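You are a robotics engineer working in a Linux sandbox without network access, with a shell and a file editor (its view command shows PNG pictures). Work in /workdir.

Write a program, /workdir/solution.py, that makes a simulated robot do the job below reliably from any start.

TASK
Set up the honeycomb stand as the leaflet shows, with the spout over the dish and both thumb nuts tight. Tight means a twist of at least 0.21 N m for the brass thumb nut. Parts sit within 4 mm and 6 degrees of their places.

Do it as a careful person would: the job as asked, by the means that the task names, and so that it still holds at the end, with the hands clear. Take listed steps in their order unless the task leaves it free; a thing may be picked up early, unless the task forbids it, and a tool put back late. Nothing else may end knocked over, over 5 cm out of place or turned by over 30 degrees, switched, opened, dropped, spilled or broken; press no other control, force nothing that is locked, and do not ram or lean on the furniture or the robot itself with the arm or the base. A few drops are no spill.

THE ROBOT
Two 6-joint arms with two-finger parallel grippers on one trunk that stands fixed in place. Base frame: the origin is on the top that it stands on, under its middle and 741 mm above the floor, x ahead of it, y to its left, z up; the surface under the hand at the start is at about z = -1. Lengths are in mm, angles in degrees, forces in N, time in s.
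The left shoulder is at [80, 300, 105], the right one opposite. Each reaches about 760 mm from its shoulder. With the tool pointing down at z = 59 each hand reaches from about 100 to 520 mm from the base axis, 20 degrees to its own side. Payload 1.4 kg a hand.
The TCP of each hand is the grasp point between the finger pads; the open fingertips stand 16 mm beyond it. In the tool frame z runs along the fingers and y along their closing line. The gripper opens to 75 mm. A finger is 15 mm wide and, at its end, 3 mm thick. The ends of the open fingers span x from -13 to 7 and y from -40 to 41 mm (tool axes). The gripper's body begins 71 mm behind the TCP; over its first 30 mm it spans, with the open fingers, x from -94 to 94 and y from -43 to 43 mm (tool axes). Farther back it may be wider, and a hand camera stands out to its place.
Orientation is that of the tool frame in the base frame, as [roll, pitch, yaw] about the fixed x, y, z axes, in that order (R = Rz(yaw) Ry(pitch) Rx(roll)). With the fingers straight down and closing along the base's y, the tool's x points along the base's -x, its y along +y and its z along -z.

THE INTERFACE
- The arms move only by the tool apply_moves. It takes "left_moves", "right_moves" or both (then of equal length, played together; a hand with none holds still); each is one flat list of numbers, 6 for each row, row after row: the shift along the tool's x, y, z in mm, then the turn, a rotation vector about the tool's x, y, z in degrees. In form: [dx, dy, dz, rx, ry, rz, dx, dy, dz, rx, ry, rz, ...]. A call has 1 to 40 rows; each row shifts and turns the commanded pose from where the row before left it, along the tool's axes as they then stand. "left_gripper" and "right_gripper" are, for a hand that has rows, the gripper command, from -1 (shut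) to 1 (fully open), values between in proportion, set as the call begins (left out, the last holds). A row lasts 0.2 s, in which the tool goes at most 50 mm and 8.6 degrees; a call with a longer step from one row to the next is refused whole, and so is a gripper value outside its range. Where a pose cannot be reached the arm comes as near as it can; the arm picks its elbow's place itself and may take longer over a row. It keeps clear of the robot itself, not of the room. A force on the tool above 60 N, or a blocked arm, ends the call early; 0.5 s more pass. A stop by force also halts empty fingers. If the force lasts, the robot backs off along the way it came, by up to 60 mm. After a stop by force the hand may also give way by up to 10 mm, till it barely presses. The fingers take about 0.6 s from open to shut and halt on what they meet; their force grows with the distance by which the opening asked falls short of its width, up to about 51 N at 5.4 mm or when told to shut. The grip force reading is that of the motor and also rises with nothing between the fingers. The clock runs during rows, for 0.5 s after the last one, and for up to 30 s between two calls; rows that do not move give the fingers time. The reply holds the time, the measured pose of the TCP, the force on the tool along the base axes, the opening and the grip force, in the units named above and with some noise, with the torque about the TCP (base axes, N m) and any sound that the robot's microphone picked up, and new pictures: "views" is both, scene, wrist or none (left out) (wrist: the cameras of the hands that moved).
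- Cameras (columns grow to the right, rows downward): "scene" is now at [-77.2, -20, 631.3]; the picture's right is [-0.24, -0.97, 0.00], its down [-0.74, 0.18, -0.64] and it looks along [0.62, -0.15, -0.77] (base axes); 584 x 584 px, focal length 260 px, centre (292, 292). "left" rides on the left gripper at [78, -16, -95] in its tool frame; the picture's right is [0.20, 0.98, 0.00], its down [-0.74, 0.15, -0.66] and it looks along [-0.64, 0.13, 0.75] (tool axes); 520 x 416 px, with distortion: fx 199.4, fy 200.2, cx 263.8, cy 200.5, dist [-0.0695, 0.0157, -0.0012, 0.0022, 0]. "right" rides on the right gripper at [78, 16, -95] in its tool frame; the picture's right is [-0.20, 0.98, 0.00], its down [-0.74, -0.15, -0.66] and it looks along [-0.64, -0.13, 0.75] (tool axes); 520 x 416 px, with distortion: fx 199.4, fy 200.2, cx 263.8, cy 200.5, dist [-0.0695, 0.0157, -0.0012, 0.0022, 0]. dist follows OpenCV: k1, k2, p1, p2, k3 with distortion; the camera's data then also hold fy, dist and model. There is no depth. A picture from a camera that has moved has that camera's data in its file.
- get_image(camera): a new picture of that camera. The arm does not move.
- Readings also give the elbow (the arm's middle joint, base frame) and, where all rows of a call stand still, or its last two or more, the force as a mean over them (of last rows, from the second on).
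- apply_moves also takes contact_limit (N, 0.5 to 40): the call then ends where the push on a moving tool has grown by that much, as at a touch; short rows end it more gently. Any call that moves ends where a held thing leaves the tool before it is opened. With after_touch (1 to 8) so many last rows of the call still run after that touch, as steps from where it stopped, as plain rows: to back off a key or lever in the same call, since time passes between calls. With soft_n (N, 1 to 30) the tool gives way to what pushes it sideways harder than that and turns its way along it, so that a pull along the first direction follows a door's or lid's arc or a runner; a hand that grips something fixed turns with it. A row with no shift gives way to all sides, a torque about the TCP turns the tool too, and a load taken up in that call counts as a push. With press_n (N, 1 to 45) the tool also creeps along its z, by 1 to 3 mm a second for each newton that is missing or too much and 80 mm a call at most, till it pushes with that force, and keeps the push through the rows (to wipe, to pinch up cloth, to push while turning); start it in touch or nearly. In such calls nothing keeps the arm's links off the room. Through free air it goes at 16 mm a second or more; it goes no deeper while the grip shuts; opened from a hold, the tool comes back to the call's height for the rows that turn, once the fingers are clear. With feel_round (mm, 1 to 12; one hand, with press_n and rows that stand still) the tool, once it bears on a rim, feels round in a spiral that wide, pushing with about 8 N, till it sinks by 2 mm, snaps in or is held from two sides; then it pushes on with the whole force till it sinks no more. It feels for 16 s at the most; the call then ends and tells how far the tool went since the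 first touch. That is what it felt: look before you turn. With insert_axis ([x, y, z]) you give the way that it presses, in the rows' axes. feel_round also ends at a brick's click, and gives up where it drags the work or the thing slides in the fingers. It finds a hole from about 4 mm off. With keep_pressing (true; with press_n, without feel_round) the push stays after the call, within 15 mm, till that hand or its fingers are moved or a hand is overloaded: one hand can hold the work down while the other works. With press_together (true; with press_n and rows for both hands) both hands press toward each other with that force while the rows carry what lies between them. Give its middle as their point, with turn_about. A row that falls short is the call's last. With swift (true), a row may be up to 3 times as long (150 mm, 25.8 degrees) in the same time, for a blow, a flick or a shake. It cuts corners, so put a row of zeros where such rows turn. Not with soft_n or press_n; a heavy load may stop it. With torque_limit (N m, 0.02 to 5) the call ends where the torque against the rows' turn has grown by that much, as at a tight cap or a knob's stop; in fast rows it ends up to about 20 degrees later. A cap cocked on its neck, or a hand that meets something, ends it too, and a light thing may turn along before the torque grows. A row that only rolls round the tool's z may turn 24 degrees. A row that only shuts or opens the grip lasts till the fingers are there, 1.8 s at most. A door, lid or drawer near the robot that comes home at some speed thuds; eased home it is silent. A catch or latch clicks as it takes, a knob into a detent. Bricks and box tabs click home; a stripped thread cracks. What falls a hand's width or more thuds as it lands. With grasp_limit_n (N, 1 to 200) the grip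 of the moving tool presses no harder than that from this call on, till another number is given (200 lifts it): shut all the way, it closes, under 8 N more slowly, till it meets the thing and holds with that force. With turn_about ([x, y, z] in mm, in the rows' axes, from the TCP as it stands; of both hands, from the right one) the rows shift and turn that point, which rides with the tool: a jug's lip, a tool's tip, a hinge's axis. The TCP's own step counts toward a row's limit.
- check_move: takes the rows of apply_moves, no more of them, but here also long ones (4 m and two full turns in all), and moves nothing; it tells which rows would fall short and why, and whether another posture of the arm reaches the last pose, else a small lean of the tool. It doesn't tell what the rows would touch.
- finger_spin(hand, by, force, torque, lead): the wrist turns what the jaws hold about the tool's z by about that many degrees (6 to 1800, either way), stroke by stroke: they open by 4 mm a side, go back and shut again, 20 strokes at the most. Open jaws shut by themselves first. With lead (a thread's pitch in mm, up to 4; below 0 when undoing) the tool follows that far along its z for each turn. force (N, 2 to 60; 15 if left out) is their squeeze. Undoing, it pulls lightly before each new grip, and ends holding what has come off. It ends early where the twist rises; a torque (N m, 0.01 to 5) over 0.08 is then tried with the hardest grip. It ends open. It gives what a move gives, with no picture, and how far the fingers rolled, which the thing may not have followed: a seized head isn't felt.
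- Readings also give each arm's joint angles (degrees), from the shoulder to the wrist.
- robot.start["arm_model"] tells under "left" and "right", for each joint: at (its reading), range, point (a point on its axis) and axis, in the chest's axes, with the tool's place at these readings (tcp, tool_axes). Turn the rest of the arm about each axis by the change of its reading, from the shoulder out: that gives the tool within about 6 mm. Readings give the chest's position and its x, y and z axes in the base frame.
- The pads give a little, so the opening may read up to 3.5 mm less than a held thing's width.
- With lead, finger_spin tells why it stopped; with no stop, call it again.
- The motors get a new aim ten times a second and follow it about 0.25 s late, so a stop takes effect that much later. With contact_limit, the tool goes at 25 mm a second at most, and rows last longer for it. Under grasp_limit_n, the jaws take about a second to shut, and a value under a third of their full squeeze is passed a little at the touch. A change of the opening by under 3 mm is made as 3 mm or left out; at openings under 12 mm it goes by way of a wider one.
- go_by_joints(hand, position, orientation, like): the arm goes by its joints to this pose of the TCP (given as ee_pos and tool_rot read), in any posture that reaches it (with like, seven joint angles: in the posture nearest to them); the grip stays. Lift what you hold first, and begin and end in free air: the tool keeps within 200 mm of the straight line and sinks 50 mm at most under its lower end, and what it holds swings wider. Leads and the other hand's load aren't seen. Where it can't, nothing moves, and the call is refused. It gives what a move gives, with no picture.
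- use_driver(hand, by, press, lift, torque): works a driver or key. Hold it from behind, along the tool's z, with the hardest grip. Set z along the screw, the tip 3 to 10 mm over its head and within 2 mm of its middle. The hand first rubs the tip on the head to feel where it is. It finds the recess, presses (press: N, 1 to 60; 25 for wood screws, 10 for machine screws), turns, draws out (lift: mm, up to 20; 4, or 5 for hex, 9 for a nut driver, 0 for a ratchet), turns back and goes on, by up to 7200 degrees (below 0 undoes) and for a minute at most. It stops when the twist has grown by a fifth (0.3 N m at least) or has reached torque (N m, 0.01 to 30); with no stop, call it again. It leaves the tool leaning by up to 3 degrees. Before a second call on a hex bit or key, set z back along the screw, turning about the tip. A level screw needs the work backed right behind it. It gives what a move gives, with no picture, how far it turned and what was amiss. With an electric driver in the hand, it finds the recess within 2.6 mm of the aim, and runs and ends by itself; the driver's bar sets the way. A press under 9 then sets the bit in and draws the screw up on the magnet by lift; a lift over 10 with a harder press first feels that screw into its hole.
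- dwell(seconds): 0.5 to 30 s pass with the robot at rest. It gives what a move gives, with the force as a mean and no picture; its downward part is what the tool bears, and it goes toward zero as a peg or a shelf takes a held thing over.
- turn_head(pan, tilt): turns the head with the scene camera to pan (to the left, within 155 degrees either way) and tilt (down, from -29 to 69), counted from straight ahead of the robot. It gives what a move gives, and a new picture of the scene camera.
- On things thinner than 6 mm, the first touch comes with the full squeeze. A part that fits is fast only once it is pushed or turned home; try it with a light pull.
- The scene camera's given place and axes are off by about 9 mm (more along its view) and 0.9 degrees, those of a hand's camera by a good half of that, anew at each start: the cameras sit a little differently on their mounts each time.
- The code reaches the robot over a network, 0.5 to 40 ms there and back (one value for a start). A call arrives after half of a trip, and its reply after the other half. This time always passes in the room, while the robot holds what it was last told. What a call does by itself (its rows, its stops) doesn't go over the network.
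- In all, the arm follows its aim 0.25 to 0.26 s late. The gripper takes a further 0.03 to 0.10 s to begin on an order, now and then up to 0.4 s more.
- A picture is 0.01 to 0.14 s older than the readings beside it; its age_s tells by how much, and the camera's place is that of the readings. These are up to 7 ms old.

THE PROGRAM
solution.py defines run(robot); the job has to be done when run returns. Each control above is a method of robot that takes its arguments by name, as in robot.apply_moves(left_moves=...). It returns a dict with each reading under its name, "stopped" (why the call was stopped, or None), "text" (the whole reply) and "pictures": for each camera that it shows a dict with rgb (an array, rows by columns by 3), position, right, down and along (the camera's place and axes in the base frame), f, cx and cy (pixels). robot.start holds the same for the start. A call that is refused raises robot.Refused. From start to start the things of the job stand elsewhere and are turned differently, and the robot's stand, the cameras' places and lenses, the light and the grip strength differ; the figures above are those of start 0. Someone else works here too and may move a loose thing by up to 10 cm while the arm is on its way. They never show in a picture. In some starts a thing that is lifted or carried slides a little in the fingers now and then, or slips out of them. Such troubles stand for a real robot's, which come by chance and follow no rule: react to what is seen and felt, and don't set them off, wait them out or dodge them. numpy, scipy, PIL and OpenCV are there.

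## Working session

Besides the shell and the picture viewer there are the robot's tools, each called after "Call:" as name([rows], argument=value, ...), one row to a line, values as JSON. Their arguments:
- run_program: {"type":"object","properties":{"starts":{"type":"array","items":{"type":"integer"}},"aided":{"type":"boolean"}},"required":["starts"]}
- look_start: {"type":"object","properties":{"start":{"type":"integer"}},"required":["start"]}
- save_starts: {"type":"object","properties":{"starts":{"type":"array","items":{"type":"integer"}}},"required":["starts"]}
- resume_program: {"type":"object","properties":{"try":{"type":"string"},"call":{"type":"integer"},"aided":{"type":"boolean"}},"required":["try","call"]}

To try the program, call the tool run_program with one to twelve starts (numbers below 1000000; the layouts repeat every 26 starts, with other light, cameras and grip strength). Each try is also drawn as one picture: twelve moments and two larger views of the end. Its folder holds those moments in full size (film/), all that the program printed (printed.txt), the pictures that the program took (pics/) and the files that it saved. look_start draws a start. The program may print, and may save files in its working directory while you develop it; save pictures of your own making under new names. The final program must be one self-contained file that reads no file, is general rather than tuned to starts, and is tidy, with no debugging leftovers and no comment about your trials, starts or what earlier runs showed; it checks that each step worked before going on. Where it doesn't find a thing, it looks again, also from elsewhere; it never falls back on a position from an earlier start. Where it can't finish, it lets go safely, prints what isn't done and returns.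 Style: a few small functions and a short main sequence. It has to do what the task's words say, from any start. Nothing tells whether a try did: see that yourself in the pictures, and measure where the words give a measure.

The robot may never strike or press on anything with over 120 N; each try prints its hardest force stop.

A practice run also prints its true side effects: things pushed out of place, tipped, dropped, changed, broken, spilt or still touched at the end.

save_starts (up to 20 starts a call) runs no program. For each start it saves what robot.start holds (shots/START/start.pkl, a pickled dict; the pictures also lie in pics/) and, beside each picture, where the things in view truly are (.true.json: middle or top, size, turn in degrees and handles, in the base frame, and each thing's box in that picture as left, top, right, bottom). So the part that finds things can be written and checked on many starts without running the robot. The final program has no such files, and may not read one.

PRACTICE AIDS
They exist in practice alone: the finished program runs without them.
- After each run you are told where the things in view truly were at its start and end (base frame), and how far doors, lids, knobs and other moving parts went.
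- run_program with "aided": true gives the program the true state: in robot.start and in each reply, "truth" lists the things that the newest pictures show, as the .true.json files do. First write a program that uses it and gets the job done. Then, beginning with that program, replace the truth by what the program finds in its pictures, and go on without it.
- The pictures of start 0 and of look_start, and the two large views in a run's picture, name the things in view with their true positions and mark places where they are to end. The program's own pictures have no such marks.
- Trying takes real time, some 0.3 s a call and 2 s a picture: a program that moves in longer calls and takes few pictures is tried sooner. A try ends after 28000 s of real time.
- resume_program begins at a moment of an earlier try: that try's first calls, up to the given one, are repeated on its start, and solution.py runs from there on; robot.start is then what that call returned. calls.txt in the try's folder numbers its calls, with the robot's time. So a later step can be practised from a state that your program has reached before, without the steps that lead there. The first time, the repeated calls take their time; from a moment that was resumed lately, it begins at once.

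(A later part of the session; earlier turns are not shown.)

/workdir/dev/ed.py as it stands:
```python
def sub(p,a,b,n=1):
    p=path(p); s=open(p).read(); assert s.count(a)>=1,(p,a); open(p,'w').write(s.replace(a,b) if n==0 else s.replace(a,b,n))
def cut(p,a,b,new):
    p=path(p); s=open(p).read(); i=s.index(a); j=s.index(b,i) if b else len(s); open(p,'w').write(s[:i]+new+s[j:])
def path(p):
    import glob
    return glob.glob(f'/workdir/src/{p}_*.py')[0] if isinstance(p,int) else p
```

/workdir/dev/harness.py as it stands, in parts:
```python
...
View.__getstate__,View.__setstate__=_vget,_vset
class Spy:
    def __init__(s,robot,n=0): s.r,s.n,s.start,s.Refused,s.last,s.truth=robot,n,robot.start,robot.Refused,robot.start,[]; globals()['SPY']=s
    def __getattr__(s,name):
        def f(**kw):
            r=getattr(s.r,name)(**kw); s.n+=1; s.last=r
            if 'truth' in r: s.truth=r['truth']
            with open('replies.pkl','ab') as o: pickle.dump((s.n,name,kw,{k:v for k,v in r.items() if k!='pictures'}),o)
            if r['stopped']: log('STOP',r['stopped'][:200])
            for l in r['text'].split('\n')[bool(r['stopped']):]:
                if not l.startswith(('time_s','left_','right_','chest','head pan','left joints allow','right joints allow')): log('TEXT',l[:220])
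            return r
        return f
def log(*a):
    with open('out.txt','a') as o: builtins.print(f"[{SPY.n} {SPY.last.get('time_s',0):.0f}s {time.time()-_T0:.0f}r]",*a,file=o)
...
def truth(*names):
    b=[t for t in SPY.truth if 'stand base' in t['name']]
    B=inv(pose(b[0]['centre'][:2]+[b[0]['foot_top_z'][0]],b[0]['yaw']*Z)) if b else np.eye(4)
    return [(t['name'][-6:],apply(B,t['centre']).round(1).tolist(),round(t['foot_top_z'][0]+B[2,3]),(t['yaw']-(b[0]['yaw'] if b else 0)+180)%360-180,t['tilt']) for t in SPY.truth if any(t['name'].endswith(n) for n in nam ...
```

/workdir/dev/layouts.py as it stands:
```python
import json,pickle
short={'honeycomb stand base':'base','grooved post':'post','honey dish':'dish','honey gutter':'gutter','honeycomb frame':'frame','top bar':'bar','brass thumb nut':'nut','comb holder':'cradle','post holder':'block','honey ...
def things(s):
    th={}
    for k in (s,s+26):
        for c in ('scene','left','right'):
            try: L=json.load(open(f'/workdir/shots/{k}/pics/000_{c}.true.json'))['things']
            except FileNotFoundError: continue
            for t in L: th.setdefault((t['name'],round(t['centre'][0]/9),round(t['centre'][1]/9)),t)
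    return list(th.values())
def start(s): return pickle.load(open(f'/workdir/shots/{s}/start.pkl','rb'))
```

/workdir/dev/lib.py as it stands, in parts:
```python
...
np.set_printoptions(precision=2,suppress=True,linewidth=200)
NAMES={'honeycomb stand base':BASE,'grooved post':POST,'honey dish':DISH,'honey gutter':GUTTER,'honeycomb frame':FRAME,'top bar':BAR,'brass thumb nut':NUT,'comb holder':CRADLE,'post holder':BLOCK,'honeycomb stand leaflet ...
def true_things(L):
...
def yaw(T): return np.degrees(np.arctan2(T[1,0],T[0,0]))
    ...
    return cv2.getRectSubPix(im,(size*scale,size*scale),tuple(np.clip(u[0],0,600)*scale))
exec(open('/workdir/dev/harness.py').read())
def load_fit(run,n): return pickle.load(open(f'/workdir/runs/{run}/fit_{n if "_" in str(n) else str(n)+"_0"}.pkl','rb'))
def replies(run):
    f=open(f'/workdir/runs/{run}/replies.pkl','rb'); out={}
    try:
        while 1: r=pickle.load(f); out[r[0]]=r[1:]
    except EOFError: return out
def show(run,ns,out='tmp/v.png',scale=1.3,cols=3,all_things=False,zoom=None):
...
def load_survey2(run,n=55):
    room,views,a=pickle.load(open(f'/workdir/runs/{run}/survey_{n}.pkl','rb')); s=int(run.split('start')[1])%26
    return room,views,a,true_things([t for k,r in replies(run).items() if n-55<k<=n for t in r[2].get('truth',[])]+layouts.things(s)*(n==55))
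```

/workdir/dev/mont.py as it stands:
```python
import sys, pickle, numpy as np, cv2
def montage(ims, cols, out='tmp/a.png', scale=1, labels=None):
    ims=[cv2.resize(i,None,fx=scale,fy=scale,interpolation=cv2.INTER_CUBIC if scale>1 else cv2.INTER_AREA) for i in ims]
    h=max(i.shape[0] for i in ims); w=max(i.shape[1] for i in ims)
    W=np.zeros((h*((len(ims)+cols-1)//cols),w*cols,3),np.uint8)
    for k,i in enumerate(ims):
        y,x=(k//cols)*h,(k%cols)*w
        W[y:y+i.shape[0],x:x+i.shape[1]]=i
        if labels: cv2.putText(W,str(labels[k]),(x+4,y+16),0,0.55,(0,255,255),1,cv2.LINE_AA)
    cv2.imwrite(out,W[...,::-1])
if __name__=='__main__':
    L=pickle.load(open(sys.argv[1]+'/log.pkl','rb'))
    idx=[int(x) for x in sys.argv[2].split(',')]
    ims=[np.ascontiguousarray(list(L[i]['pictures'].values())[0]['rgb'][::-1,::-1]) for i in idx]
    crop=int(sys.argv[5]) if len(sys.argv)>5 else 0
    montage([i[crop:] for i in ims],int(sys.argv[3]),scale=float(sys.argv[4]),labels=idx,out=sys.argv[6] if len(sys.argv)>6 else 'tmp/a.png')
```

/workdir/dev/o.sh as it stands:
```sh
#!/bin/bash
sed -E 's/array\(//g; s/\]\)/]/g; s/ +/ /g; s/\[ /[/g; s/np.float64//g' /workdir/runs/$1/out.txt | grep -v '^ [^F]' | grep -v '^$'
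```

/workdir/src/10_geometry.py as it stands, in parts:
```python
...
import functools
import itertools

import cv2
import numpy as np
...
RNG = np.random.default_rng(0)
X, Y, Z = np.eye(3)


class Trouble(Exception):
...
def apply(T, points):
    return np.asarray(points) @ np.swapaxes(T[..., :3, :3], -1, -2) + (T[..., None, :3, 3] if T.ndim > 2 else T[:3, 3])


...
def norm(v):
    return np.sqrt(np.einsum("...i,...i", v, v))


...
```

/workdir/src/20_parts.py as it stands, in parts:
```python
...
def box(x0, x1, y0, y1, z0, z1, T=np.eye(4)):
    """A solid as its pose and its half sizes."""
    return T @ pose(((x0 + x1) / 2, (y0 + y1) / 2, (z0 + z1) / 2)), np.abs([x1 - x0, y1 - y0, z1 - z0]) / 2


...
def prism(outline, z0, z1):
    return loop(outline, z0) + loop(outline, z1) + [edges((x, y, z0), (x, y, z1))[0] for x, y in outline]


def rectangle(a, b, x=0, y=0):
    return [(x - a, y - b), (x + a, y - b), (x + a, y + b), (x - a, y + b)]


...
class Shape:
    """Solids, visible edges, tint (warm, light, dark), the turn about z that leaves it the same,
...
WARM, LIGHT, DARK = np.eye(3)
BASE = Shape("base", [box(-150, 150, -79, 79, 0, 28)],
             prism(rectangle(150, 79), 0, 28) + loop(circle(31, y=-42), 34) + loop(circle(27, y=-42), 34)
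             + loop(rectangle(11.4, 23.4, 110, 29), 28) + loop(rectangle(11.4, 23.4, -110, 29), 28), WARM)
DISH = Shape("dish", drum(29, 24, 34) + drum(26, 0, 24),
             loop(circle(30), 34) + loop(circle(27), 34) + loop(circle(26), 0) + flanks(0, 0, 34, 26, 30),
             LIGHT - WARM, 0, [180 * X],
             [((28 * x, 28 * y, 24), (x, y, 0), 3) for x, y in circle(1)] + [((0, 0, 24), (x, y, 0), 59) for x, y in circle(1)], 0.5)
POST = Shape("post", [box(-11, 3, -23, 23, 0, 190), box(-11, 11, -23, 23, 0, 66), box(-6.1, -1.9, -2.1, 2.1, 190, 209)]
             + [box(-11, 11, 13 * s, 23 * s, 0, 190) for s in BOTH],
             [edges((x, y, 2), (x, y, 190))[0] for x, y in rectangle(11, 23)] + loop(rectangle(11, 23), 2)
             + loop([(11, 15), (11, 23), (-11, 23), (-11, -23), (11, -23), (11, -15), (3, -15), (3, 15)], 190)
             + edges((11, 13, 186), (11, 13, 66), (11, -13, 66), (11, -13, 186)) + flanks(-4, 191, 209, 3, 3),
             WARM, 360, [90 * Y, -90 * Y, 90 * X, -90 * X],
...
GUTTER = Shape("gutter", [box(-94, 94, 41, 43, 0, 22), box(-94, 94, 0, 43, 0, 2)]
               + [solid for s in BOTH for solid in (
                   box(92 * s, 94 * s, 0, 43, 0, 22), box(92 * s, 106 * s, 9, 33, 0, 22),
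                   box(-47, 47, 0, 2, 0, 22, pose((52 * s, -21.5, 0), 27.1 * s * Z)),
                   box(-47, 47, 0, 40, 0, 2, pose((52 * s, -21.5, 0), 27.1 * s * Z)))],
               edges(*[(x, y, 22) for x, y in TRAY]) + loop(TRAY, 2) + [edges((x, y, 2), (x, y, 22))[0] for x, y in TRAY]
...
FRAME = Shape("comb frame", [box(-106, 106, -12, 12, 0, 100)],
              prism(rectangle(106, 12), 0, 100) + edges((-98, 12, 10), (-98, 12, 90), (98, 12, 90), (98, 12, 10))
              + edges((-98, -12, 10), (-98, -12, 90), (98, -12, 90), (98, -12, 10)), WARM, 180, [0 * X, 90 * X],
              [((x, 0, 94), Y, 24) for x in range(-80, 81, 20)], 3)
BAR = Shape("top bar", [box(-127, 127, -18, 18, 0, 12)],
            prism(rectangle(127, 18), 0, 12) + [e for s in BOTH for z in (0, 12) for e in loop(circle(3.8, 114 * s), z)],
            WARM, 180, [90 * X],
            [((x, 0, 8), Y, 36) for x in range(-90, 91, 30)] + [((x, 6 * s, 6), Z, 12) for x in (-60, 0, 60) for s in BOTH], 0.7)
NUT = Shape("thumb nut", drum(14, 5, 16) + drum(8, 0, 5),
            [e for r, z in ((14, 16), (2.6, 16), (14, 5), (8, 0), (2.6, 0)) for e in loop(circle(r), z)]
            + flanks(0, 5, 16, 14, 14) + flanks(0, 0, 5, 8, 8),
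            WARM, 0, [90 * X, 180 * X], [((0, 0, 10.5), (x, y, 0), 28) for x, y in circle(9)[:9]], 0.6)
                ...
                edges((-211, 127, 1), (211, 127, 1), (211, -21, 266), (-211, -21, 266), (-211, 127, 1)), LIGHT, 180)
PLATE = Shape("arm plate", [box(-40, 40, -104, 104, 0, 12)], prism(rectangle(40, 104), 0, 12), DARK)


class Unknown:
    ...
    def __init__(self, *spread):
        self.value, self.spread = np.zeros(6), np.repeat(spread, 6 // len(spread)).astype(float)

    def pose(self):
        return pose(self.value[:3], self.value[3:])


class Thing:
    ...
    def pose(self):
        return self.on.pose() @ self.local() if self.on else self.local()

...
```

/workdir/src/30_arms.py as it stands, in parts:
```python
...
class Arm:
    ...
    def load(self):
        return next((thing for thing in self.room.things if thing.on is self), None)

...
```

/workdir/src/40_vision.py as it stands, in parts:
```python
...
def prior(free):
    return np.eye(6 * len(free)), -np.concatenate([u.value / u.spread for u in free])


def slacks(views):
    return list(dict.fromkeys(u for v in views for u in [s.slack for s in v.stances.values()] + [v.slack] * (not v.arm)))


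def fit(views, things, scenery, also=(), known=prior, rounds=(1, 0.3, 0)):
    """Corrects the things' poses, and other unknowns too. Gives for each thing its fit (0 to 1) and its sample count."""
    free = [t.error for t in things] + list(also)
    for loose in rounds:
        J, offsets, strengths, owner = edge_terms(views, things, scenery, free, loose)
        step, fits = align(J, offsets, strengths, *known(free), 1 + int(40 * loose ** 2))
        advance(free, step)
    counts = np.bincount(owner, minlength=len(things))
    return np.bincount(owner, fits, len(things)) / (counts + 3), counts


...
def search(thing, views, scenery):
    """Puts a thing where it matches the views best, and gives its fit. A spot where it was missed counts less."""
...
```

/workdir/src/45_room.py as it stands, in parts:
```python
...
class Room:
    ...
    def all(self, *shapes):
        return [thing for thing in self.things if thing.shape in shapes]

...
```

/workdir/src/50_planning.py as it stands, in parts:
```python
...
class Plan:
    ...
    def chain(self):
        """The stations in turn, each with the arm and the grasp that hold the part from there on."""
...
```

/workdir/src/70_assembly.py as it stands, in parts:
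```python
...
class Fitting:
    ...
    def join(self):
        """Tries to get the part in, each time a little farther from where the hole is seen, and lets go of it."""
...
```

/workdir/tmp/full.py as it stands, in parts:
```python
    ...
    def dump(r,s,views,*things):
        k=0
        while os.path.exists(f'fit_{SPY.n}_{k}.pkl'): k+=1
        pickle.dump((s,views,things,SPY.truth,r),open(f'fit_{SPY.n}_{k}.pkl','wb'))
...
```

View /workdir/tmp/v.png

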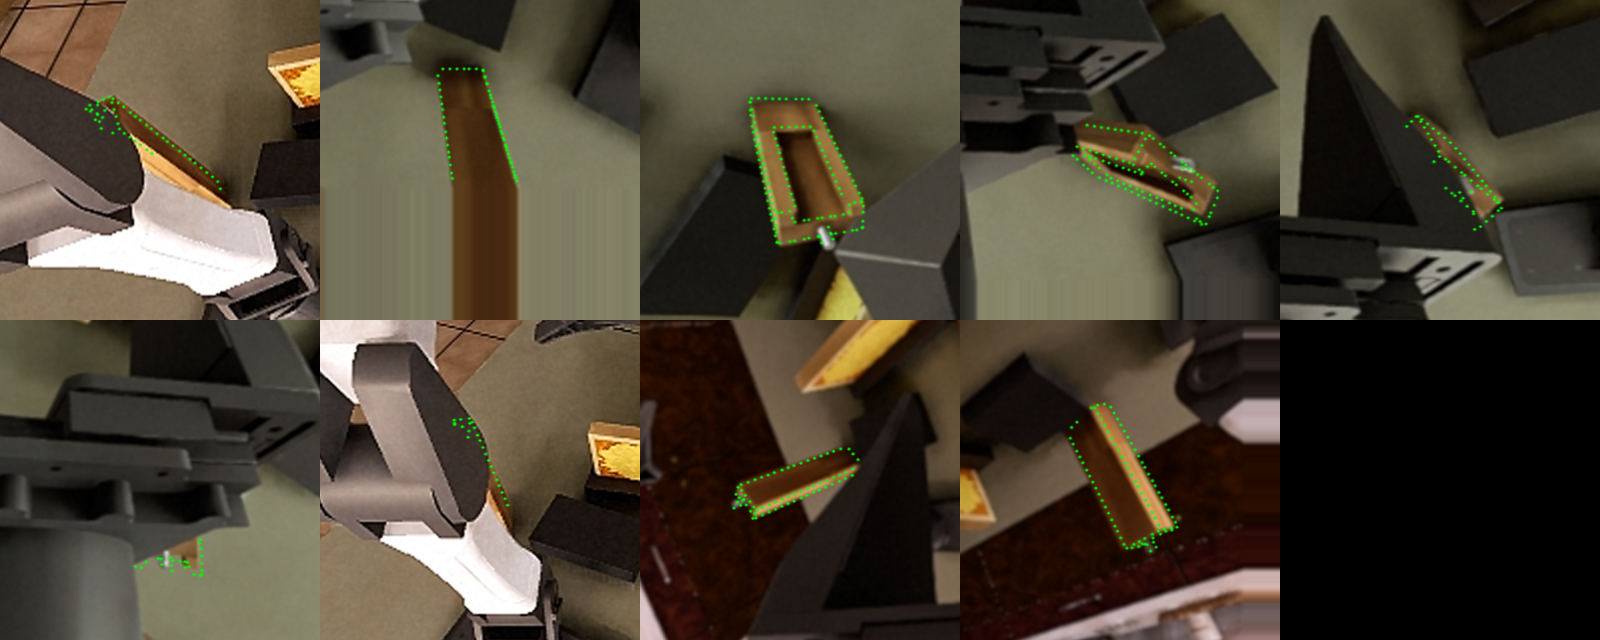

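```bash
cd /workdir && cat > tmp/t.py <<'E'
import re,glob,collections,numpy as np
D=collections.defaultdict(lambda:collections.defaultdict(list))
for f in sorted(glob.glob('/workdir/runs/02[13]_*/out.txt')):
    r=f.split('/')[-2][2:].replace('_start',':')
    for l in open(f):
        m=re.search(r'surveyed (\S+)',l)
        if m: c=float(m[1])
        m=re.search(r'conf (\D+) (\d) \[(\S+) (\S+)\] \[\S+ \S+ (\S+)\]',l)
        if m: D[m[1],'lying' if abs(float(m[5]))==0 and m[2]=='1' else 'held'+m[2]][r].append(c*max(float(m[3]),float(m[4])))
        m=re.search(r'checkpoint (.+)',l)
        if m: cur=m[1]
        m=re.search(r'insp (\d) (\S+)',l)
        if m: D[cur,'insp'][r].append(c*float(m[2]))
for k in sorted(D): print(k,' '.join(f'{100*min(v):.0f}'+(f'-{100*max(v):.0f}' if len(v)>1 else '') for r,v in D[k].items()))
E
python3 tmp/t.py; cat > tmp/t2.py <<'E'
exec(open('/workdir/dev/lib.py').read())
for run in sys.argv[1:]:
    room=pickle.load(open(f'runs/{run}/ck_55.pkl','rb'))['room']; r0,views,a,truth=load_survey2(run)
    for a,b in zip(r0.arms,room.arms):
        for n in ('foot','offsets','mount'): getattr(a,n).value=getattr(b,n).value
    r0.head.value=room.head.value; th=room.things[2:]
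    q,n=fit(views,th,room.things,slacks(views),rounds=(0,0))
    print(run,' '.join(f'{t.shape.name[-4:]} {100*x:.0f}' for t,x in zip(th,q)))
E
python3 tmp/t2.py 023_start{0,4,7,8,12,15,17,22}
```

```text
('base', 'held2') 36-40 43-43 50-50 25-40 42-42 39-58
('base', 'held3') 37-41 30-46 40-48 36-50 40-54 32-49 40-47 34-46 35-51 34-48
('comb frame', 'held1') 47-58 50 42-52 54 38-61 23-62
('comb frame', 'held3') 50 54 45 50 42-53 55
('comb frame', 'insp') 47 43 42 54 23-57 51
('comb frame', 'lying') 68 50-68 50 38-56 50 38-65 8-58
('dish', 'held1') 30 30 36 32 32-36 32 25 34 31 32
('dish', 'held2') 29-36
('dish', 'held3') 33 34 32 32 29-36 28 32 30 35 28
('dish', 'insp') 33 27 28 32 32 32 32 30 31 32
('dish', 'lying') 33 38 32 36 4-36 35 36 34 28-32 4-39 37
('gutter', 'held1') 42 56 36-40 76 49 29-43 65 58
('gutter', 'held2') 40
('gutter', 'held3') 34 40 29 40 38 40 30 35
('gutter', 'insp') 27 36 40-47 40 28 32 19 35
('gutter', 'lying') 34 40 32 36 35 36-43 38 39
('post', 'held1') 63-67 49-53 48-60 50-68 54-65 42-66 47-50 57-65 58-66 67
('post', 'held2') 44-52 43-43 58-61 42-52 53-65 55-66
('post', 'held3') 52 49-49 48-52 47-61 58-68 45-49 36-54 46-53 55-55 58
('post', 'insp') 55 46-49 48-52 58-61 61-65 49-49 47-50 57-57 55-55 58
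('post', 'lying') 63-63 49-65 48-68 58-61 61-61 60-60 43-54 57-57 47-58 16-60
('thumb nut', 'held1') 32-40 36-40 24-35 29-36 34-46 27-47
('thumb nut', 'held2') 29 31-35
('thumb nut', 'held3') 22-22 29-32 21-24 32 19-27 23-31
('thumb nut', 'insp') 32-40 36-43 21-28 32-43 35-39
('thumb nut', 'lying') 32-50 40-43 21-38 40-43 8-53 43-51
('top bar', 'held1') 58-61 65 66 72-76 49 62
('top bar', 'held2') 61-61
('top bar', 'held3') 58 65 52 61 57 58
('top bar', 'insp') 58 58 60 61 30 62
('top bar', 'lying') 54-58 65 70 54-65 49 55
023_start0 flet 73 base 45 rame 55 lder 35 lder 51 post 53 post 41  bar 37 tter 36 dish 39  nut 44  nut 34
023_start4 flet 71 base 39 rame 38 lder 29 lder 41 post 42 post 38  bar 34 tter 29 dish 27  nut 32  nut 35
023_start7 flet 78 base 49 rame 50 lder 35 lder 53 post 50 post 51  bar 43 tter 42 dish 44  nut 37  nut 39
023_start8 flet 73 base 43 rame 40 lder 26 lder 36 post 36 post 15  bar 21 tter 37 dish 35  nut 34  nut 23
023_start12 flet 77 base 50 rame 49 lder 36 lder 46 post 53 post 48  bar 41 tter 42 dish 42  nut 37  nut 37
023_start15 flet 74 base 45 rame 47 lder 32 lder 41 post 47 post 42  bar 38 tter 37 dish 39  nut 34  nut 35
023_start17 flet 74 base 45 rame 53 lder 36 lder 50 post 44 post 41  bar 38 tter 37 dish 38  nut 32  nut 27
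023_start22 flet 74 base 45 rame 53 lder 39 lder 53 post 55 post 37  bar 43 tter 39 dish 42  nut 40  nut 35
```

```bash
cd /workdir && python3 - <<'E'
exec(open('dev/ed.py').read())
sub(20,'''PLATE = Shape("arm plate", [box(-40, 40, -104, 104, 0, 12)], prism(rectangle(40, 104), 0, 12), DARK)
''','''PLATE = Shape("arm plate", [box(-40, 40, -104, 104, 0, 12)], prism(rectangle(40, 104), 0, 12), DARK)
CLARITY = {POST: 0.48, FRAME: 0.48, BAR: 0.46, GUTTER: 0.36, DISH: 0.32, NUT: 0.3}  # the share of its edges that shows
''')
sub(20,"self.value, self.spread = np.zeros(6), np.repeat","self.value, self.mean, self.spread = np.zeros(6), 0, np.repeat")
sub(40,"u.value / u.spread for u in free","(u.value - u.mean) / u.spread for u in free")
sub(40,"its fit (0 to 1) and its sample count","its fit (1 is usual) and its sample count")
sub(40,"/ (counts + 3), counts\n",'''/ (counts + 3) / [CLARITY.get(t.shape, 0.42) for t in things], counts


def hop(views, thing, scenery, tries):
    """Fits a thing again from starts farther off, and moves it to the best match if that is clearly better."""
    error, matches = thing.error, []
    loose = error.spread >= 2
    for k in range(tries):
        if k:
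            error.mean = loose * RNG.normal(max(matches, key=first)[2], 3 * error.spread * (RNG.random(6) < 0.6))
            error.value = error.mean.copy()
        (quality,), (count,) = fit(views, [thing], scenery, rounds=(1, 0.2, 0) if k else [0])
        evidence = count * (quality - 0.3)
        matches.append((0.95 * evidence - 5 - norm(error.value / error.spread) if k else evidence, error.mean, error.value))
    _, error.mean, error.value = max(matches, key=first)
    return matches
''')
sub(10,"X, Y, Z = np.eye(3)\n","X, Y, Z = np.eye(3)\nfirst = operator.itemgetter(0)\n")
sub(10,"import itertools\n","import itertools\nimport operator\n")
sub('dev/harness.py',"class Spy:","Unknown.mean=0\nclass Spy:")
E
grep -n "first" src/*.py | grep -v '"""' | cut -c1-60 | head -40; cat > tmp/t.py <<'E'
exec(open('/workdir/dev/lib.py').read())
for run in sys.argv[1:]:
  tt=[]
  for f in sorted(glob.glob(f'runs/{run}/fit_*.pkl'),key=lambda f:[int(x) for x in f[:-4].split('_')[-2:]]):
    room,views,things,tr,r=pickle.load(open(f,'rb')); t=things[0]
    if t.shape is BASE: continue
    v0=t.error.value.copy(); t0=time.time(); m=hop(views,t,room.things,24); tt.append(time.time()-t0); b=max(m,key=first)
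    if b is not m[0]: print(run[4:],f.split('fit_')[1][:-4],t.shape.name,type(t.on).__name__,len(views),f'{m[0][0]:.0f}->{b[0]:.0f} at',[k for k,x in enumerate(m) if x[0]>m[0][0]][:3],(b[2]-v0).round(1),flush=True)
  print(len(tt),np.mean(tt))
E
(python3 tmp/t.py 023_start0 023_start15 > tmp/o1.txt 2>&1 &  python3 tmp/t.py 023_start7 023_start22 > tmp/o2.txt 2>&1; wait); cat tmp/o1.txt tmp/o2.txt
```

```text
src/10_geometry.py:23:first = operator.itemgetter(0)
src/40_vision.py:165:            error.mean = loose * RNG.no
src/40_vision.py:170:    _, error.mean, error.value = max(ma
src/40_vision.py:183:    for (v, a, first), (w, b, second) i
src/40_vision.py:185:            apart = 1 - first @ second.
src/40_vision.py:198:        (A, first), (B, second) = chain
src/40_vision.py:204:        weighted, S = 2 * J.T * (tolera
src/50_planning.py:196:            first = np.full((2, len(s
src/50_planning.py:197:            first[self.room.arms.inde
src/50_planning.py:199:            first = self.exact(start)
src/50_planning.py:206:                if (first + value).mi
src/50_planning.py:208:            a, g = np.unravel_index((
src/50_planning.py:209:            cost, chain = (first + va
src/70_assembly.py:148:    arm, lean, first, last = longest_
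src/70_assembly.py:154:    bearing, stiff = (first + last) /
src/70_assembly.py:159:    for _ in range(int(1.3 * THREAD /
src/70_assembly.py:160:        arm.play(arc(bearing, first, 
src/70_assembly.py:162:        gentle = stiff or left < firs
src/70_assembly.py:166:            arm.play(arc(first, last,
src/70_assembly.py:173:        arm.trim, bearing = -arm.slac
start0 83_0 post NoneType 1 153->174 at [8, 10, 11] [-0.8  0.   0.   0.   0.   3.6]
start0 111_0 post NoneType 1 245->279 at [3, 4, 5] [-0.6  0.7  0.  -0.   0.   3.8]
start0 117_0 post Arm 1 182->235 at [13, 16, 17] [23.8 -0.2 14.3  0.6  0.1  0.3]
start0 123_1 post Arm 3 354->462 at [2, 4, 5] [27.5  0.  15.7 -0.1  0.1 -0.1]
start0 133_1 post Arm 2 237->294 at [18, 21, 22] [25.1  0.3 12.2 -0.2 -0.2 -0.1]
start0 143_1 post Arm 2 248->262 at [6, 7, 9] [16.7  0.   9.4  0.1  0.4  0.1]
start0 156_0 post Arm 1 188->234 at [1, 2, 3] [21.4 -0.  13.9  0.3 -0.1  0.1]
start0 171_0 post NoneType 1 247->251 at [19, 20, 21] [-1.8  0.5  0.  -0.   0.   6.1]
start0 206_0 gutter Arm 2 441->560 at [2, 4, 9] [ 0.2 -0.1 -0.7 -0.4 -0.3 -0.1]
start0 214_0 gutter Arm 1 111->220 at [4, 8, 12] [11.7  2.  19.9 -1.7 -2.7  3.9]
start0 400_0 thumb nut Arm 1 38->46 at [23] [ -7.1  -0.5 -23.1   0.4  -1.3  -0.3]
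52 0.5772631305914658
start15 65_0 dish Arm 1 98->109 at [2, 6] [-2.9 -0.4  1.8  0.5  3.1  1. ]
start15 85_0 post NoneType 1 249->278 at [1, 3, 5] [-1.8 -0.5  0.  -0.   0.  -4. ]
start15 114_0 post NoneType 1 244->265 at [5, 7, 8] [-0.6 -0.9  0.  -0.  -0.  -3.7]
start15 132_0 post Arm 1 57->57 at [16] [-10.4  -0.1   2.2  -0.2   0.8   0.3]
start15 137_0 post Arm 2 171->182 at [5, 6, 9] [-11.7   0.1   2.2  -0.2  -0.   -0. ]
start15 145_0 post Arm 1 69->85 at [13] [-8.7 -0.4 -3.1 -0.7 -3.4  1.3]
start15 163_0 post Thing 2 136->158 at [17, 18, 20] [ -9.3   1.7  15.5 -16.9  -0.4   2.1]
start15 199_0 gutter Thing 2 231->253 at [9, 10, 11] [ 0.4  2.3 -1.6  0.8  0.9  1.6]
start15 298_1 thumb nut Arm 3 44->45 at [18, 21, 22] [-10.2  -0.5  -9.7   0.5   4.6  -0.8]
42 0.5878795725958688
start7 142_0 post NoneType 1 132->172 at [4, 6, 7] [ 0.4 -1.2 -0.  -0.   0.   4.1]
start7 174_0 post NoneType 1 182->184 at [22] [-25.1 -20.7  -0.   -0.    0.  -17.6]
start7 256_0 comb frame Arm 1 -14->16 at [4, 6, 7] [ 15.1  -1.3 -24.5   1.6  -0.7  -2.3]
start7 259_0 comb frame Arm 1 28->36 at [3, 6, 14] [-5.3 -0.  -1.6  0.2  7.4  0.6]
start7 271_0 comb frame NoneType 1 165->166 at [11, 14, 17] [ 7.9 -1.8  0.   0.   0.  -0. ]
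start7 502_0 thumb nut Arm 1 29->37 at [2, 3, 9] [-2.2  0.4  3.4 -0.1  4.2 -0.3]
54 0.5132021330021046
start22 83_0 post NoneType 1 165->227 at [12, 14, 15] [ 0.8  4.1  0.   0.  -0.  10.5]
start22 95_1 post Arm 3 225->237 at [2, 6, 9] [-6.2  1.9  6.1  1.9 -1.8  2.5]
start22 141_0 post NoneType 1 203->299 at [4, 6, 8] [-2.4  2.4 -0.   0.   0.   8.5]
start22 172_0 post Arm 1 154->248 at [2, 3, 4] [-19.7   3.4  47.8  -6.    0.4  -0.1]
start22 223_0 gutter Thing 2 103->381 at [1, 3, 4] [ -5.4  -4.9 -15.2  -9.5 -13.2  -1.3]
start22 278_0 comb frame Thing 2 177->194 at [7, 14, 22] [-5.8 -8.6  4.4 -0.4  0.8  0.9]
start22 291_0 comb frame NoneType 1 -0->19 at [8, 11, 14] [-5.9 -1.9 -0.  -0.  -0.   0.6]
start22 318_0 comb frame Thing 2 80->183 at [1, 2, 3] [-4.  -2.2 -7.9 -6.2 -4.2 -5.1]
start22 320_0 comb frame Thing 3 320->326 at [2, 4, 8] [-7.5  0.  -0.8  0.1 -0.2 -0.4]
start22 328_0 comb frame NoneType 1 -2->-1 at [2, 6, 10] [-5.2 -9.1  0.  -0.   0.  -0.6]
start22 334_0 comb frame Arm 1 100->143 at [2, 3, 4] [-11.4  -0.3   7.4  -0.1  -2.5  -0.7]
start22 359_0 comb frame Thing 3 195->293 at [2, 3, 4] [-7.5 -5.3  1.2 -1.5  0.2  0.5]
start22 362_0 comb frame Thing 4 273->396 at [1, 2, 3] [-0.5 -5.3  2.2 -0.9  0.7  1.5]
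start22 375_0 comb frame Arm 1 99->140 at [3, 6, 10] [ 5.   1.3  8.2  0.5 -1.8  0.2]
start22 400_0 comb frame Thing 2 56->75 at [2, 4, 5] [-3.1 -2.6 -3.1  0.8 -7.2 -1.9]
start22 402_0 comb frame Thing 3 56->191 at [3, 4, 8] [ 0.  -1.5 -6.4  0.8 -4.8  4.8]
start22 432_0 top bar Thing 2 126->240 at [5, 7, 9] [-13.7  -1.5  13.6  -0.7   0.7   1. ]
65 0.666371228144719
```

```bash
cd /workdir && cat > tmp/hopdata.py <<'E'
exec(open('/workdir/dev/lib.py').read())
def terr(room,t,tr,view):
    b=[x for x in tr if 'stand base' in x['name']]; T=t.chain(view)[0]; m=apply(T,t.shape.centre)
    c=[x for x in tr if NAMES.get(x['name']) is t.shape]
    if not c: return np.nan,np.nan
    x=min(c,key=lambda x:norm(np.array(x['centre'])+OFF-m)); p=min(t.shape.period,180) or 1e-9
    return norm(np.array(x['centre'])+OFF-m),abs((yaw(T)-x['yaw']+p/2)%p-p/2)*(x['tilt']<20)
for run in sys.argv[1:]:
  out=[]; room=pickle.load(open(f'runs/{run}/ck_55.pkl','rb'))['room']; L=layouts.things(int(run.split('start')[1])%26)
  tb=[t for t in replies(run)[55][2]['truth']+replies(run)[30][2]['truth'] if 'stand base' in t['name']][0]; OFF=room.all(BASE)[0].pose()[:3,3]-(tb['centre'][:2]+[tb['foot_top_z'][0]])
  for f in sorted(glob.glob(f'runs/{run}/fit_*.pkl'),key=lambda f:[int(x) for x in f[:-4].split('_')[-2:]]):
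    room,views,things,tr,r=pickle.load(open(f,'rb')); t=things[0]
    if t.shape is BASE: continue
    res=[]; of=fit
    def fit(v,th,*a,**k):
        r=of(v,th,*a,**k); res.append((r[0][0],r[1][0],norm(t.error.value/t.error.spread),*terr(room,t,tr,views[-1]))); return r
    hop(views,t,room.things,30); fit=of
    out.append((run[4:]+' '+f.split('fit_')[1][:-4],t.shape.name,type(t.on).__name__,len(views),np.array(res)))
  pickle.dump(out,open(f'tmp/hop_{run}.pkl','wb'))
E
(python3 tmp/hopdata.py 023_start{0,15,12} > tmp/o1.txt 2>&1 &  python3 tmp/hopdata.py 023_start{7,22,17} > tmp/o2.txt 2>&1; wait); cat tmp/o1.txt tmp/o2.txt; cat > tmp/hopeval.py <<'E'
import pickle,glob,numpy as np,itertools
np.set_printoptions(precision=2,suppress=True,linewidth=200)
D=[d for f in sorted(glob.glob('/workdir/tmp/hop_*.pkl')) for d in pickle.load(open(f,'rb')) if np.isfinite(d[4]).all()]
def pick(r,p,b,lam,mu):
    e=(r[:,0]-b)*(r[:,1]/max(r[0,1],1))**p-(lam+mu/np.sqrt(r[0,1]+1))*r[:,2]
    return e.argmax()
err=lambda x:x[3]+0.5*x[4]
print(len(D),'none',np.mean([err(d[4][0]) for d in D]))
S=sorted((np.mean([err(d[4][pick(d[4],*a)]) for d in D]),a) for a in itertools.product((0,.25,.5,.75,1),(0,.3,.5),(0,.005,.01,.02,.04),(0,.1,.2,.4,.8)))
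for s in S[:8]: print(round(s[0],2),s[1])
for d in D:
    k=pick(d[4],*S[0][1]); r=d[4]
    if abs(err(r[k])-err(r[0]))>4 or err(r[k])>12: print(*d[:4],r[0],r[k])
E
python3 tmp/hopeval.py
```

```text
314 none 6.864025915962769
6.4 (0, 0, 0.04, 0.8)
6.4 (0, 0.3, 0.04, 0.8)
6.4 (0, 0.5, 0.04, 0.8)
6.4 (0.25, 0.3, 0.04, 0.8)
6.4 (0.25, 0.5, 0.04, 0.8)
6.42 (0.25, 0.5, 0, 0.8)
6.43 (0, 0, 0, 0.8)
6.43 (0, 0.3, 0, 0.8)
start0 117_0 post Arm 1 [  1.06 240.     2.9   27.44   0.05] [  1.39 236.     4.47   1.11   0.74]
start0 123_1 post Arm 3 [  0.96 533.     1.63  32.93   0.78] [  0.98 529.     1.38  30.95   0.82]
start0 133_1 post Arm 2 [  0.89 401.     1.25  25.46   0.82] [  0.89 405.     1.24  25.49   0.82]
start0 156_0 post Arm 1 [  1.06 247.     1.49  26.4    0.72] [  1.07 246.     1.36  27.36   0.91]
start0 258_0 comb frame Arm 1 [  1.15 195.     2.2   14.69   0.4 ] [  1.43 208.     3.92  10.17   0.25]
start0 265_0 comb frame NoneType 1 [  1.07 303.     1.46   6.16   0.57] [  1.07 296.     0.86  14.79   0.58]
start12 165_0 dish NoneType 1 [  0.09 135.     0.72  48.24   0.  ] [  0.09 135.     0.72  48.24   0.  ]
start12 253_0 post Arm 1 [  1.33 166.     4.02  10.26   2.65] [  1.22 170.     2.66   1.2    0.19]
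start15 132_0 post Arm 1 [  0.83 107.     2.12  10.2    0.63] [ 0.88 98.    1.08  4.2   0.61]
start15 145_0 post Arm 1 [  0.71 169.     3.08  11.31   1.19] [  0.86 173.     4.28   3.     1.63]
start17 172_0 gutter Arm 1 [  0.74 280.     3.37   5.37   0.38] [  0.89 271.     2.89   1.38   0.13]
start17 263_0 top bar NoneType 1 [  1.24 292.     1.44  14.26   0.15] [  1.32 275.     1.74   2.05   0.15]
start22 83_0 post NoneType 1 [  1.15 195.     3.78  12.2    2.81] [  1.18 194.     3.9   12.55   2.89]
start22 89_0 post Arm 1 [  1.2  188.     4.07  13.27   3.87] [  1.21 186.     4.03  13.26   3.87]
start22 95_1 post Arm 3 [  0.89 380.     0.82  15.41   3.52] [  0.89 380.     0.82  15.41   3.52]
start22 103_1 post Arm 2 [  1.1  278.     0.8   14.77   3.29] [  1.12 275.     0.8   14.67   3.26]
start22 108_1 post Arm 2 [  1.08 278.     0.04  14.1    2.66] [  1.09 276.     0.09  14.2    2.67]
start22 118_1 post Arm 2 [  1.13 277.     0.1   14.35   2.63] [  1.13 279.     0.09  14.35   2.62]
start22 151_0 post Arm 2 [  1.15 238.     2.02   8.5    0.  ] [  1.09 251.     0.78   2.92   0.  ]
start22 223_0 gutter Thing 2 [  0.53 444.     2.55  16.23   0.52] [  1.27 405.     7.85   4.46   0.47]
start22 318_0 comb frame Thing 2 [  0.64 235.     4.03  16.3    6.28] [  1.25 212.     4.41   4.22   0.76]
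start22 320_0 comb frame Thing 3 [  1.1  402.     5.51  10.94   0.63] [  1.18 402.     4.56   4.25   0.87]
start22 323_0 comb frame Thing 4 [  0.99 653.     5.17  12.54   0.56] [  1.01 646.     4.34   5.38   0.52]
start22 328_0 comb frame NoneType 1 [ 0.01  7.    0.04 12.5   0.47] [ 0.01  7.    0.04 12.5   0.47]
start22 334_0 comb frame Arm 1 [  0.8  201.     2.16  15.85   0.06] [  1.08 199.     3.24   4.16   0.15]
start22 359_0 comb frame Thing 3 [  0.83 370.     5.22  13.72   2.12] [  1.12 387.     4.75   7.37   1.56]
start22 375_0 comb frame Arm 1 [  0.77 212.     3.46  11.     1.08] [  1.1  197.     3.54   3.1    0.52]
start22 402_0 comb frame Thing 3 [  0.44 409.     2.39   8.51   0.37] [  1.14 386.     4.18   1.51   0.33]
start22 432_0 top bar Thing 2 [  0.66 353.     1.86  13.07   1.02] [  0.93 356.     4.55   7.92   0.1 ]
start22 467_0 thumb nut Thing 1 [ 0.19 58.    0.46 12.98  0.  ] [ 0.19 58.    0.41 13.    0.  ]
start22 523_0 thumb nut NoneType 1 [ 0.29 36.    1.29 34.04  0.  ] [ 0.34 32.    1.38 34.05  0.  ]
start22 613_0 thumb nut Thing 1 [ 0.17 58.    1.19 14.44  0.  ] [ 0.17 58.    1.19 14.44  0.  ]
start22 669_0 thumb nut NoneType 1 [  0.19  50.     1.21 607.92   0.  ] [  0.2   53.     1.13 607.97   0.  ]
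start7 59_0 dish NoneType 1 [  0.05 141.     0.1   98.31   0.  ] [  0.07 142.     0.23  97.93   0.  ]
start7 259_0 comb frame Arm 1 [  0.45 180.     0.45  23.1    1.06] [  0.7  113.     2.24  24.17   1.49]
start7 266_0 comb frame NoneType 1 [  0.95 194.     2.59  13.42   0.55] [  0.92 193.     2.03  16.25   0.57]
```

```bash
cd /workdir && dev/o.sh 023_start22 | awk -F'[[ ]' '$2>54 && $2<128' | grep -v wiggle | cut -c1-120; cat > tmp/hopeval.py <<'E'
import pickle,glob,numpy as np,itertools
np.set_printoptions(precision=2,suppress=True,linewidth=200)
D=[d for f in sorted(glob.glob('/workdir/tmp/hop_*.pkl')) for d in pickle.load(open(f,'rb')) if np.isfinite(d[4]).all() and d[4][:,0].max()>.55]
def pick(r,p,lam,mu,s):
    e=np.log(r[:,0]+.01)+p*np.log(r[:,1]+1)-(lam+mu/np.sqrt(r[0,1]+1))*np.log(1+(r[:,2]/s)**2)
    return e.argmax()
err=lambda x:x[...,3]+0.5*x[...,4]
loss=lambda r,k:max(0,err(r[k])-err(r[r[:,0]>.8*r[:,0].max()]).min()-3)
print(len(D),'none',sum(loss(d[4],0) for d in D))
S=sorted((sum(loss(d[4],pick(d[4],*a)) for d in D),a) for a in itertools.product((0,.25,.5,.75,1),(0,.02,.04,.08),(0,.4,.8,1.6),(1,2,4)))
for s in S[:10]: print(round(s[0],1),s[1])
for d in D:
    k=pick(d[4],*S[0][1]); r=d[4]
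    if loss(r,k)>1: print(*d[:4],r[0],r[k])
E
python3 tmp/hopeval.py
```

```text
[55 163s 367r] surveyed 0.38
[55 163s 367r] checkpoint dish
[59 209s 403r] conf dish 1 [0.9 0.9] [-2.0 -2.4 0.0] 1.9
[65 216s 412r] conf dish 1 [0.9 0.9] [0.4 0.6 -2.2] 2.2
[65 216s 412r] took right 57.0 [0.8 1.4 22.3]
[71 237s 443r] conf base 3 [1.0 1.0] [-2.3 -0.1 -0.0] 0.0
[71 237s 443r] conf dish 3 [0.8 0.8] [-0.4 -0.0 0.5] 1.5
[72 239s 445r] settled [-0.6 0.1 8.6] [-1.7 -40.2 51.0]y-9t1
[74 241s 448r] IN [-0.6 0.1 3.1] [-1.7 -40.2 46.0]y-9t1 
[78 245s 454r] insp 2 0.8 [-1.1 -1.1 1.2 -0.2 1.2 2.5] [-1.5 -41.2 44.0]y-9t0
[78 245s 454r] checkpoint post
[83 261s 469r] conf post 1 [1.4 1.5] [-10.9 2.7 0.0] 2.1
[89 268s 477r] conf post 1 [1.5 1.5] [1.6 -2.3 2.7] 1.6
[89 268s 477r] took left 21.8 [2.7 13.9 178.0]
[95 290s 510r] conf base 3 [1.1 1.1] [-1.0 -1.4 -0.0] 0.4
[95 290s 510r] conf post 3 [1.1 1.2] [1.3 -0.1 0.4] 2.0
[99 294s 515r] settled [-0.4 0.4 24.0] [107.8 41.3 137.0]y177t2
[101 298s 523r] notin [1.5 0.8 17.9] [109.5 42.7 131.0]y177t2 
[103 300s 527r] conf base 2 [1.1 1.1] [0.5 -0.8 0.0] 0.1
[103 300s 527r] conf post 2 [1.4 1.4] [-1.0 0.0 -0.2] 2.0
[104 301s 529r] settled [-0.6 1.0 24.0] [109.0 40.5 136.0]y177t0
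[106 306s 536r] notin [1.6 0.7 18.6] [109.3 43.7 132.0]y177t0 
[108 307s 540r] conf base 2 [1.1 1.1] [0.0 0.2 0.0] 0.1
[108 307s 541r] conf post 2 [1.4 1.4] [-0.0 0.0 0.0] 0.1
[114 312s 548r] settled [1.0 -1.0 23.8] [109.0 40.5 136.0]y178t0
[116 317s 556r] notin [1.2 0.0 18.9] [109.9 40.7 132.0]y177t0 
[118 319s 560r] conf base 2 [1.1 1.1] [-0.2 0.5 0.0] 0.0
[118 319s 560r] conf post 2 [1.4 1.4] [-0.2 0.0 0.1] 0.0
[120 321s 563r] settled [1.4 0.7 22.6] [109.9 40.7 135.0]y177t0
[122 325s 569r] notin [3.2 2.3 18.8] [110.7 41.9 132.0]y177t1 
309 none 235.44920091260485
92.3 (0, 0, 1.6, 2)
103.2 (0.25, 0, 1.6, 2)
106.7 (0, 0.04, 0.8, 2)
107.6 (0.25, 0.08, 1.6, 4)
110.8 (0, 0.08, 1.6, 4)
112.8 (0.25, 0, 1.6, 1)
115.7 (0, 0.04, 0.4, 1)
116.2 (0.25, 0.02, 0.8, 1)
116.7 (0.25, 0.04, 1.6, 4)
116.7 (0, 0.02, 0.8, 1)
start0 133_1 post Arm 2 [  0.89 401.     1.25  25.46   0.82] [  0.9  402.     1.28  25.24   0.84]
start0 243_0 gutter Thing 2 [  1.28 387.     3.55   6.46   1.09] [  1.3  379.     3.66   6.8    0.93]
start0 265_0 comb frame NoneType 1 [  1.07 303.     1.46   6.16   0.57] [  1.07 296.     0.86  14.79   0.58]
start12 142_1 dish Arm 2 [  0.89 176.     1.33   2.6    0.  ] [  1.02 205.     2.71   7.85   0.  ]
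start12 253_0 post Arm 1 [  1.33 166.     4.02  10.26   2.65] [  1.33 165.     3.98  10.33   2.66]
start12 397_0 top bar Arm 1 [  1.41 163.     1.24   7.78   0.25] [  1.43 161.     1.19   7.59   0.25]
start15 137_0 post Arm 2 [  0.84 316.     0.71   8.89   0.95] [  0.87 313.     1.04   6.34   0.81]
start15 251_0 comb frame Thing 2 [  0.88 287.     1.75   5.94   1.08] [  0.89 287.     2.01   6.32   1.11]
start17 268_0 top bar NoneType 1 [  1.1  113.     2.41   7.02   0.24] [  1.13 114.     2.52   6.69   0.21]
start22 89_0 post Arm 1 [  1.2  188.     4.07  13.27   3.87] [  1.21 186.     4.03  13.26   3.87]
start22 95_1 post Arm 3 [  0.89 380.     0.82  15.41   3.52] [  0.89 380.     0.82  15.41   3.52]
start22 103_1 post Arm 2 [  1.1  278.     0.8   14.77   3.29] [  1.12 275.     0.8   14.67   3.26]
start22 108_1 post Arm 2 [  1.08 278.     0.04  14.1    2.66] [  1.09 276.     0.09  14.2    2.67]
start22 151_0 post Arm 2 [  1.15 238.     2.02   8.5    0.  ] [  1.16 242.     2.07   8.61   0.  ]
start22 278_0 comb frame Thing 2 [  1.2  198.     2.12  10.92   0.62] [  1.21 196.     1.94  10.3    0.53]
start7 266_0 comb frame NoneType 1 [  0.95 194.     2.59  13.42   0.55] [  0.95 194.     2.59  13.42   0.55]
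start7 271_0 comb frame NoneType 1 [  0.99 238.     1.3   10.11   0.05] [  1.   237.     1.39   9.73   0.06]
```

```bash
cd /workdir && python3 - <<'E'
exec(open('/workdir/dev/lib.py').read())
show('023_start22',['83','89','95_1'],scale=1.2)
E
```

```text
(no output)
```

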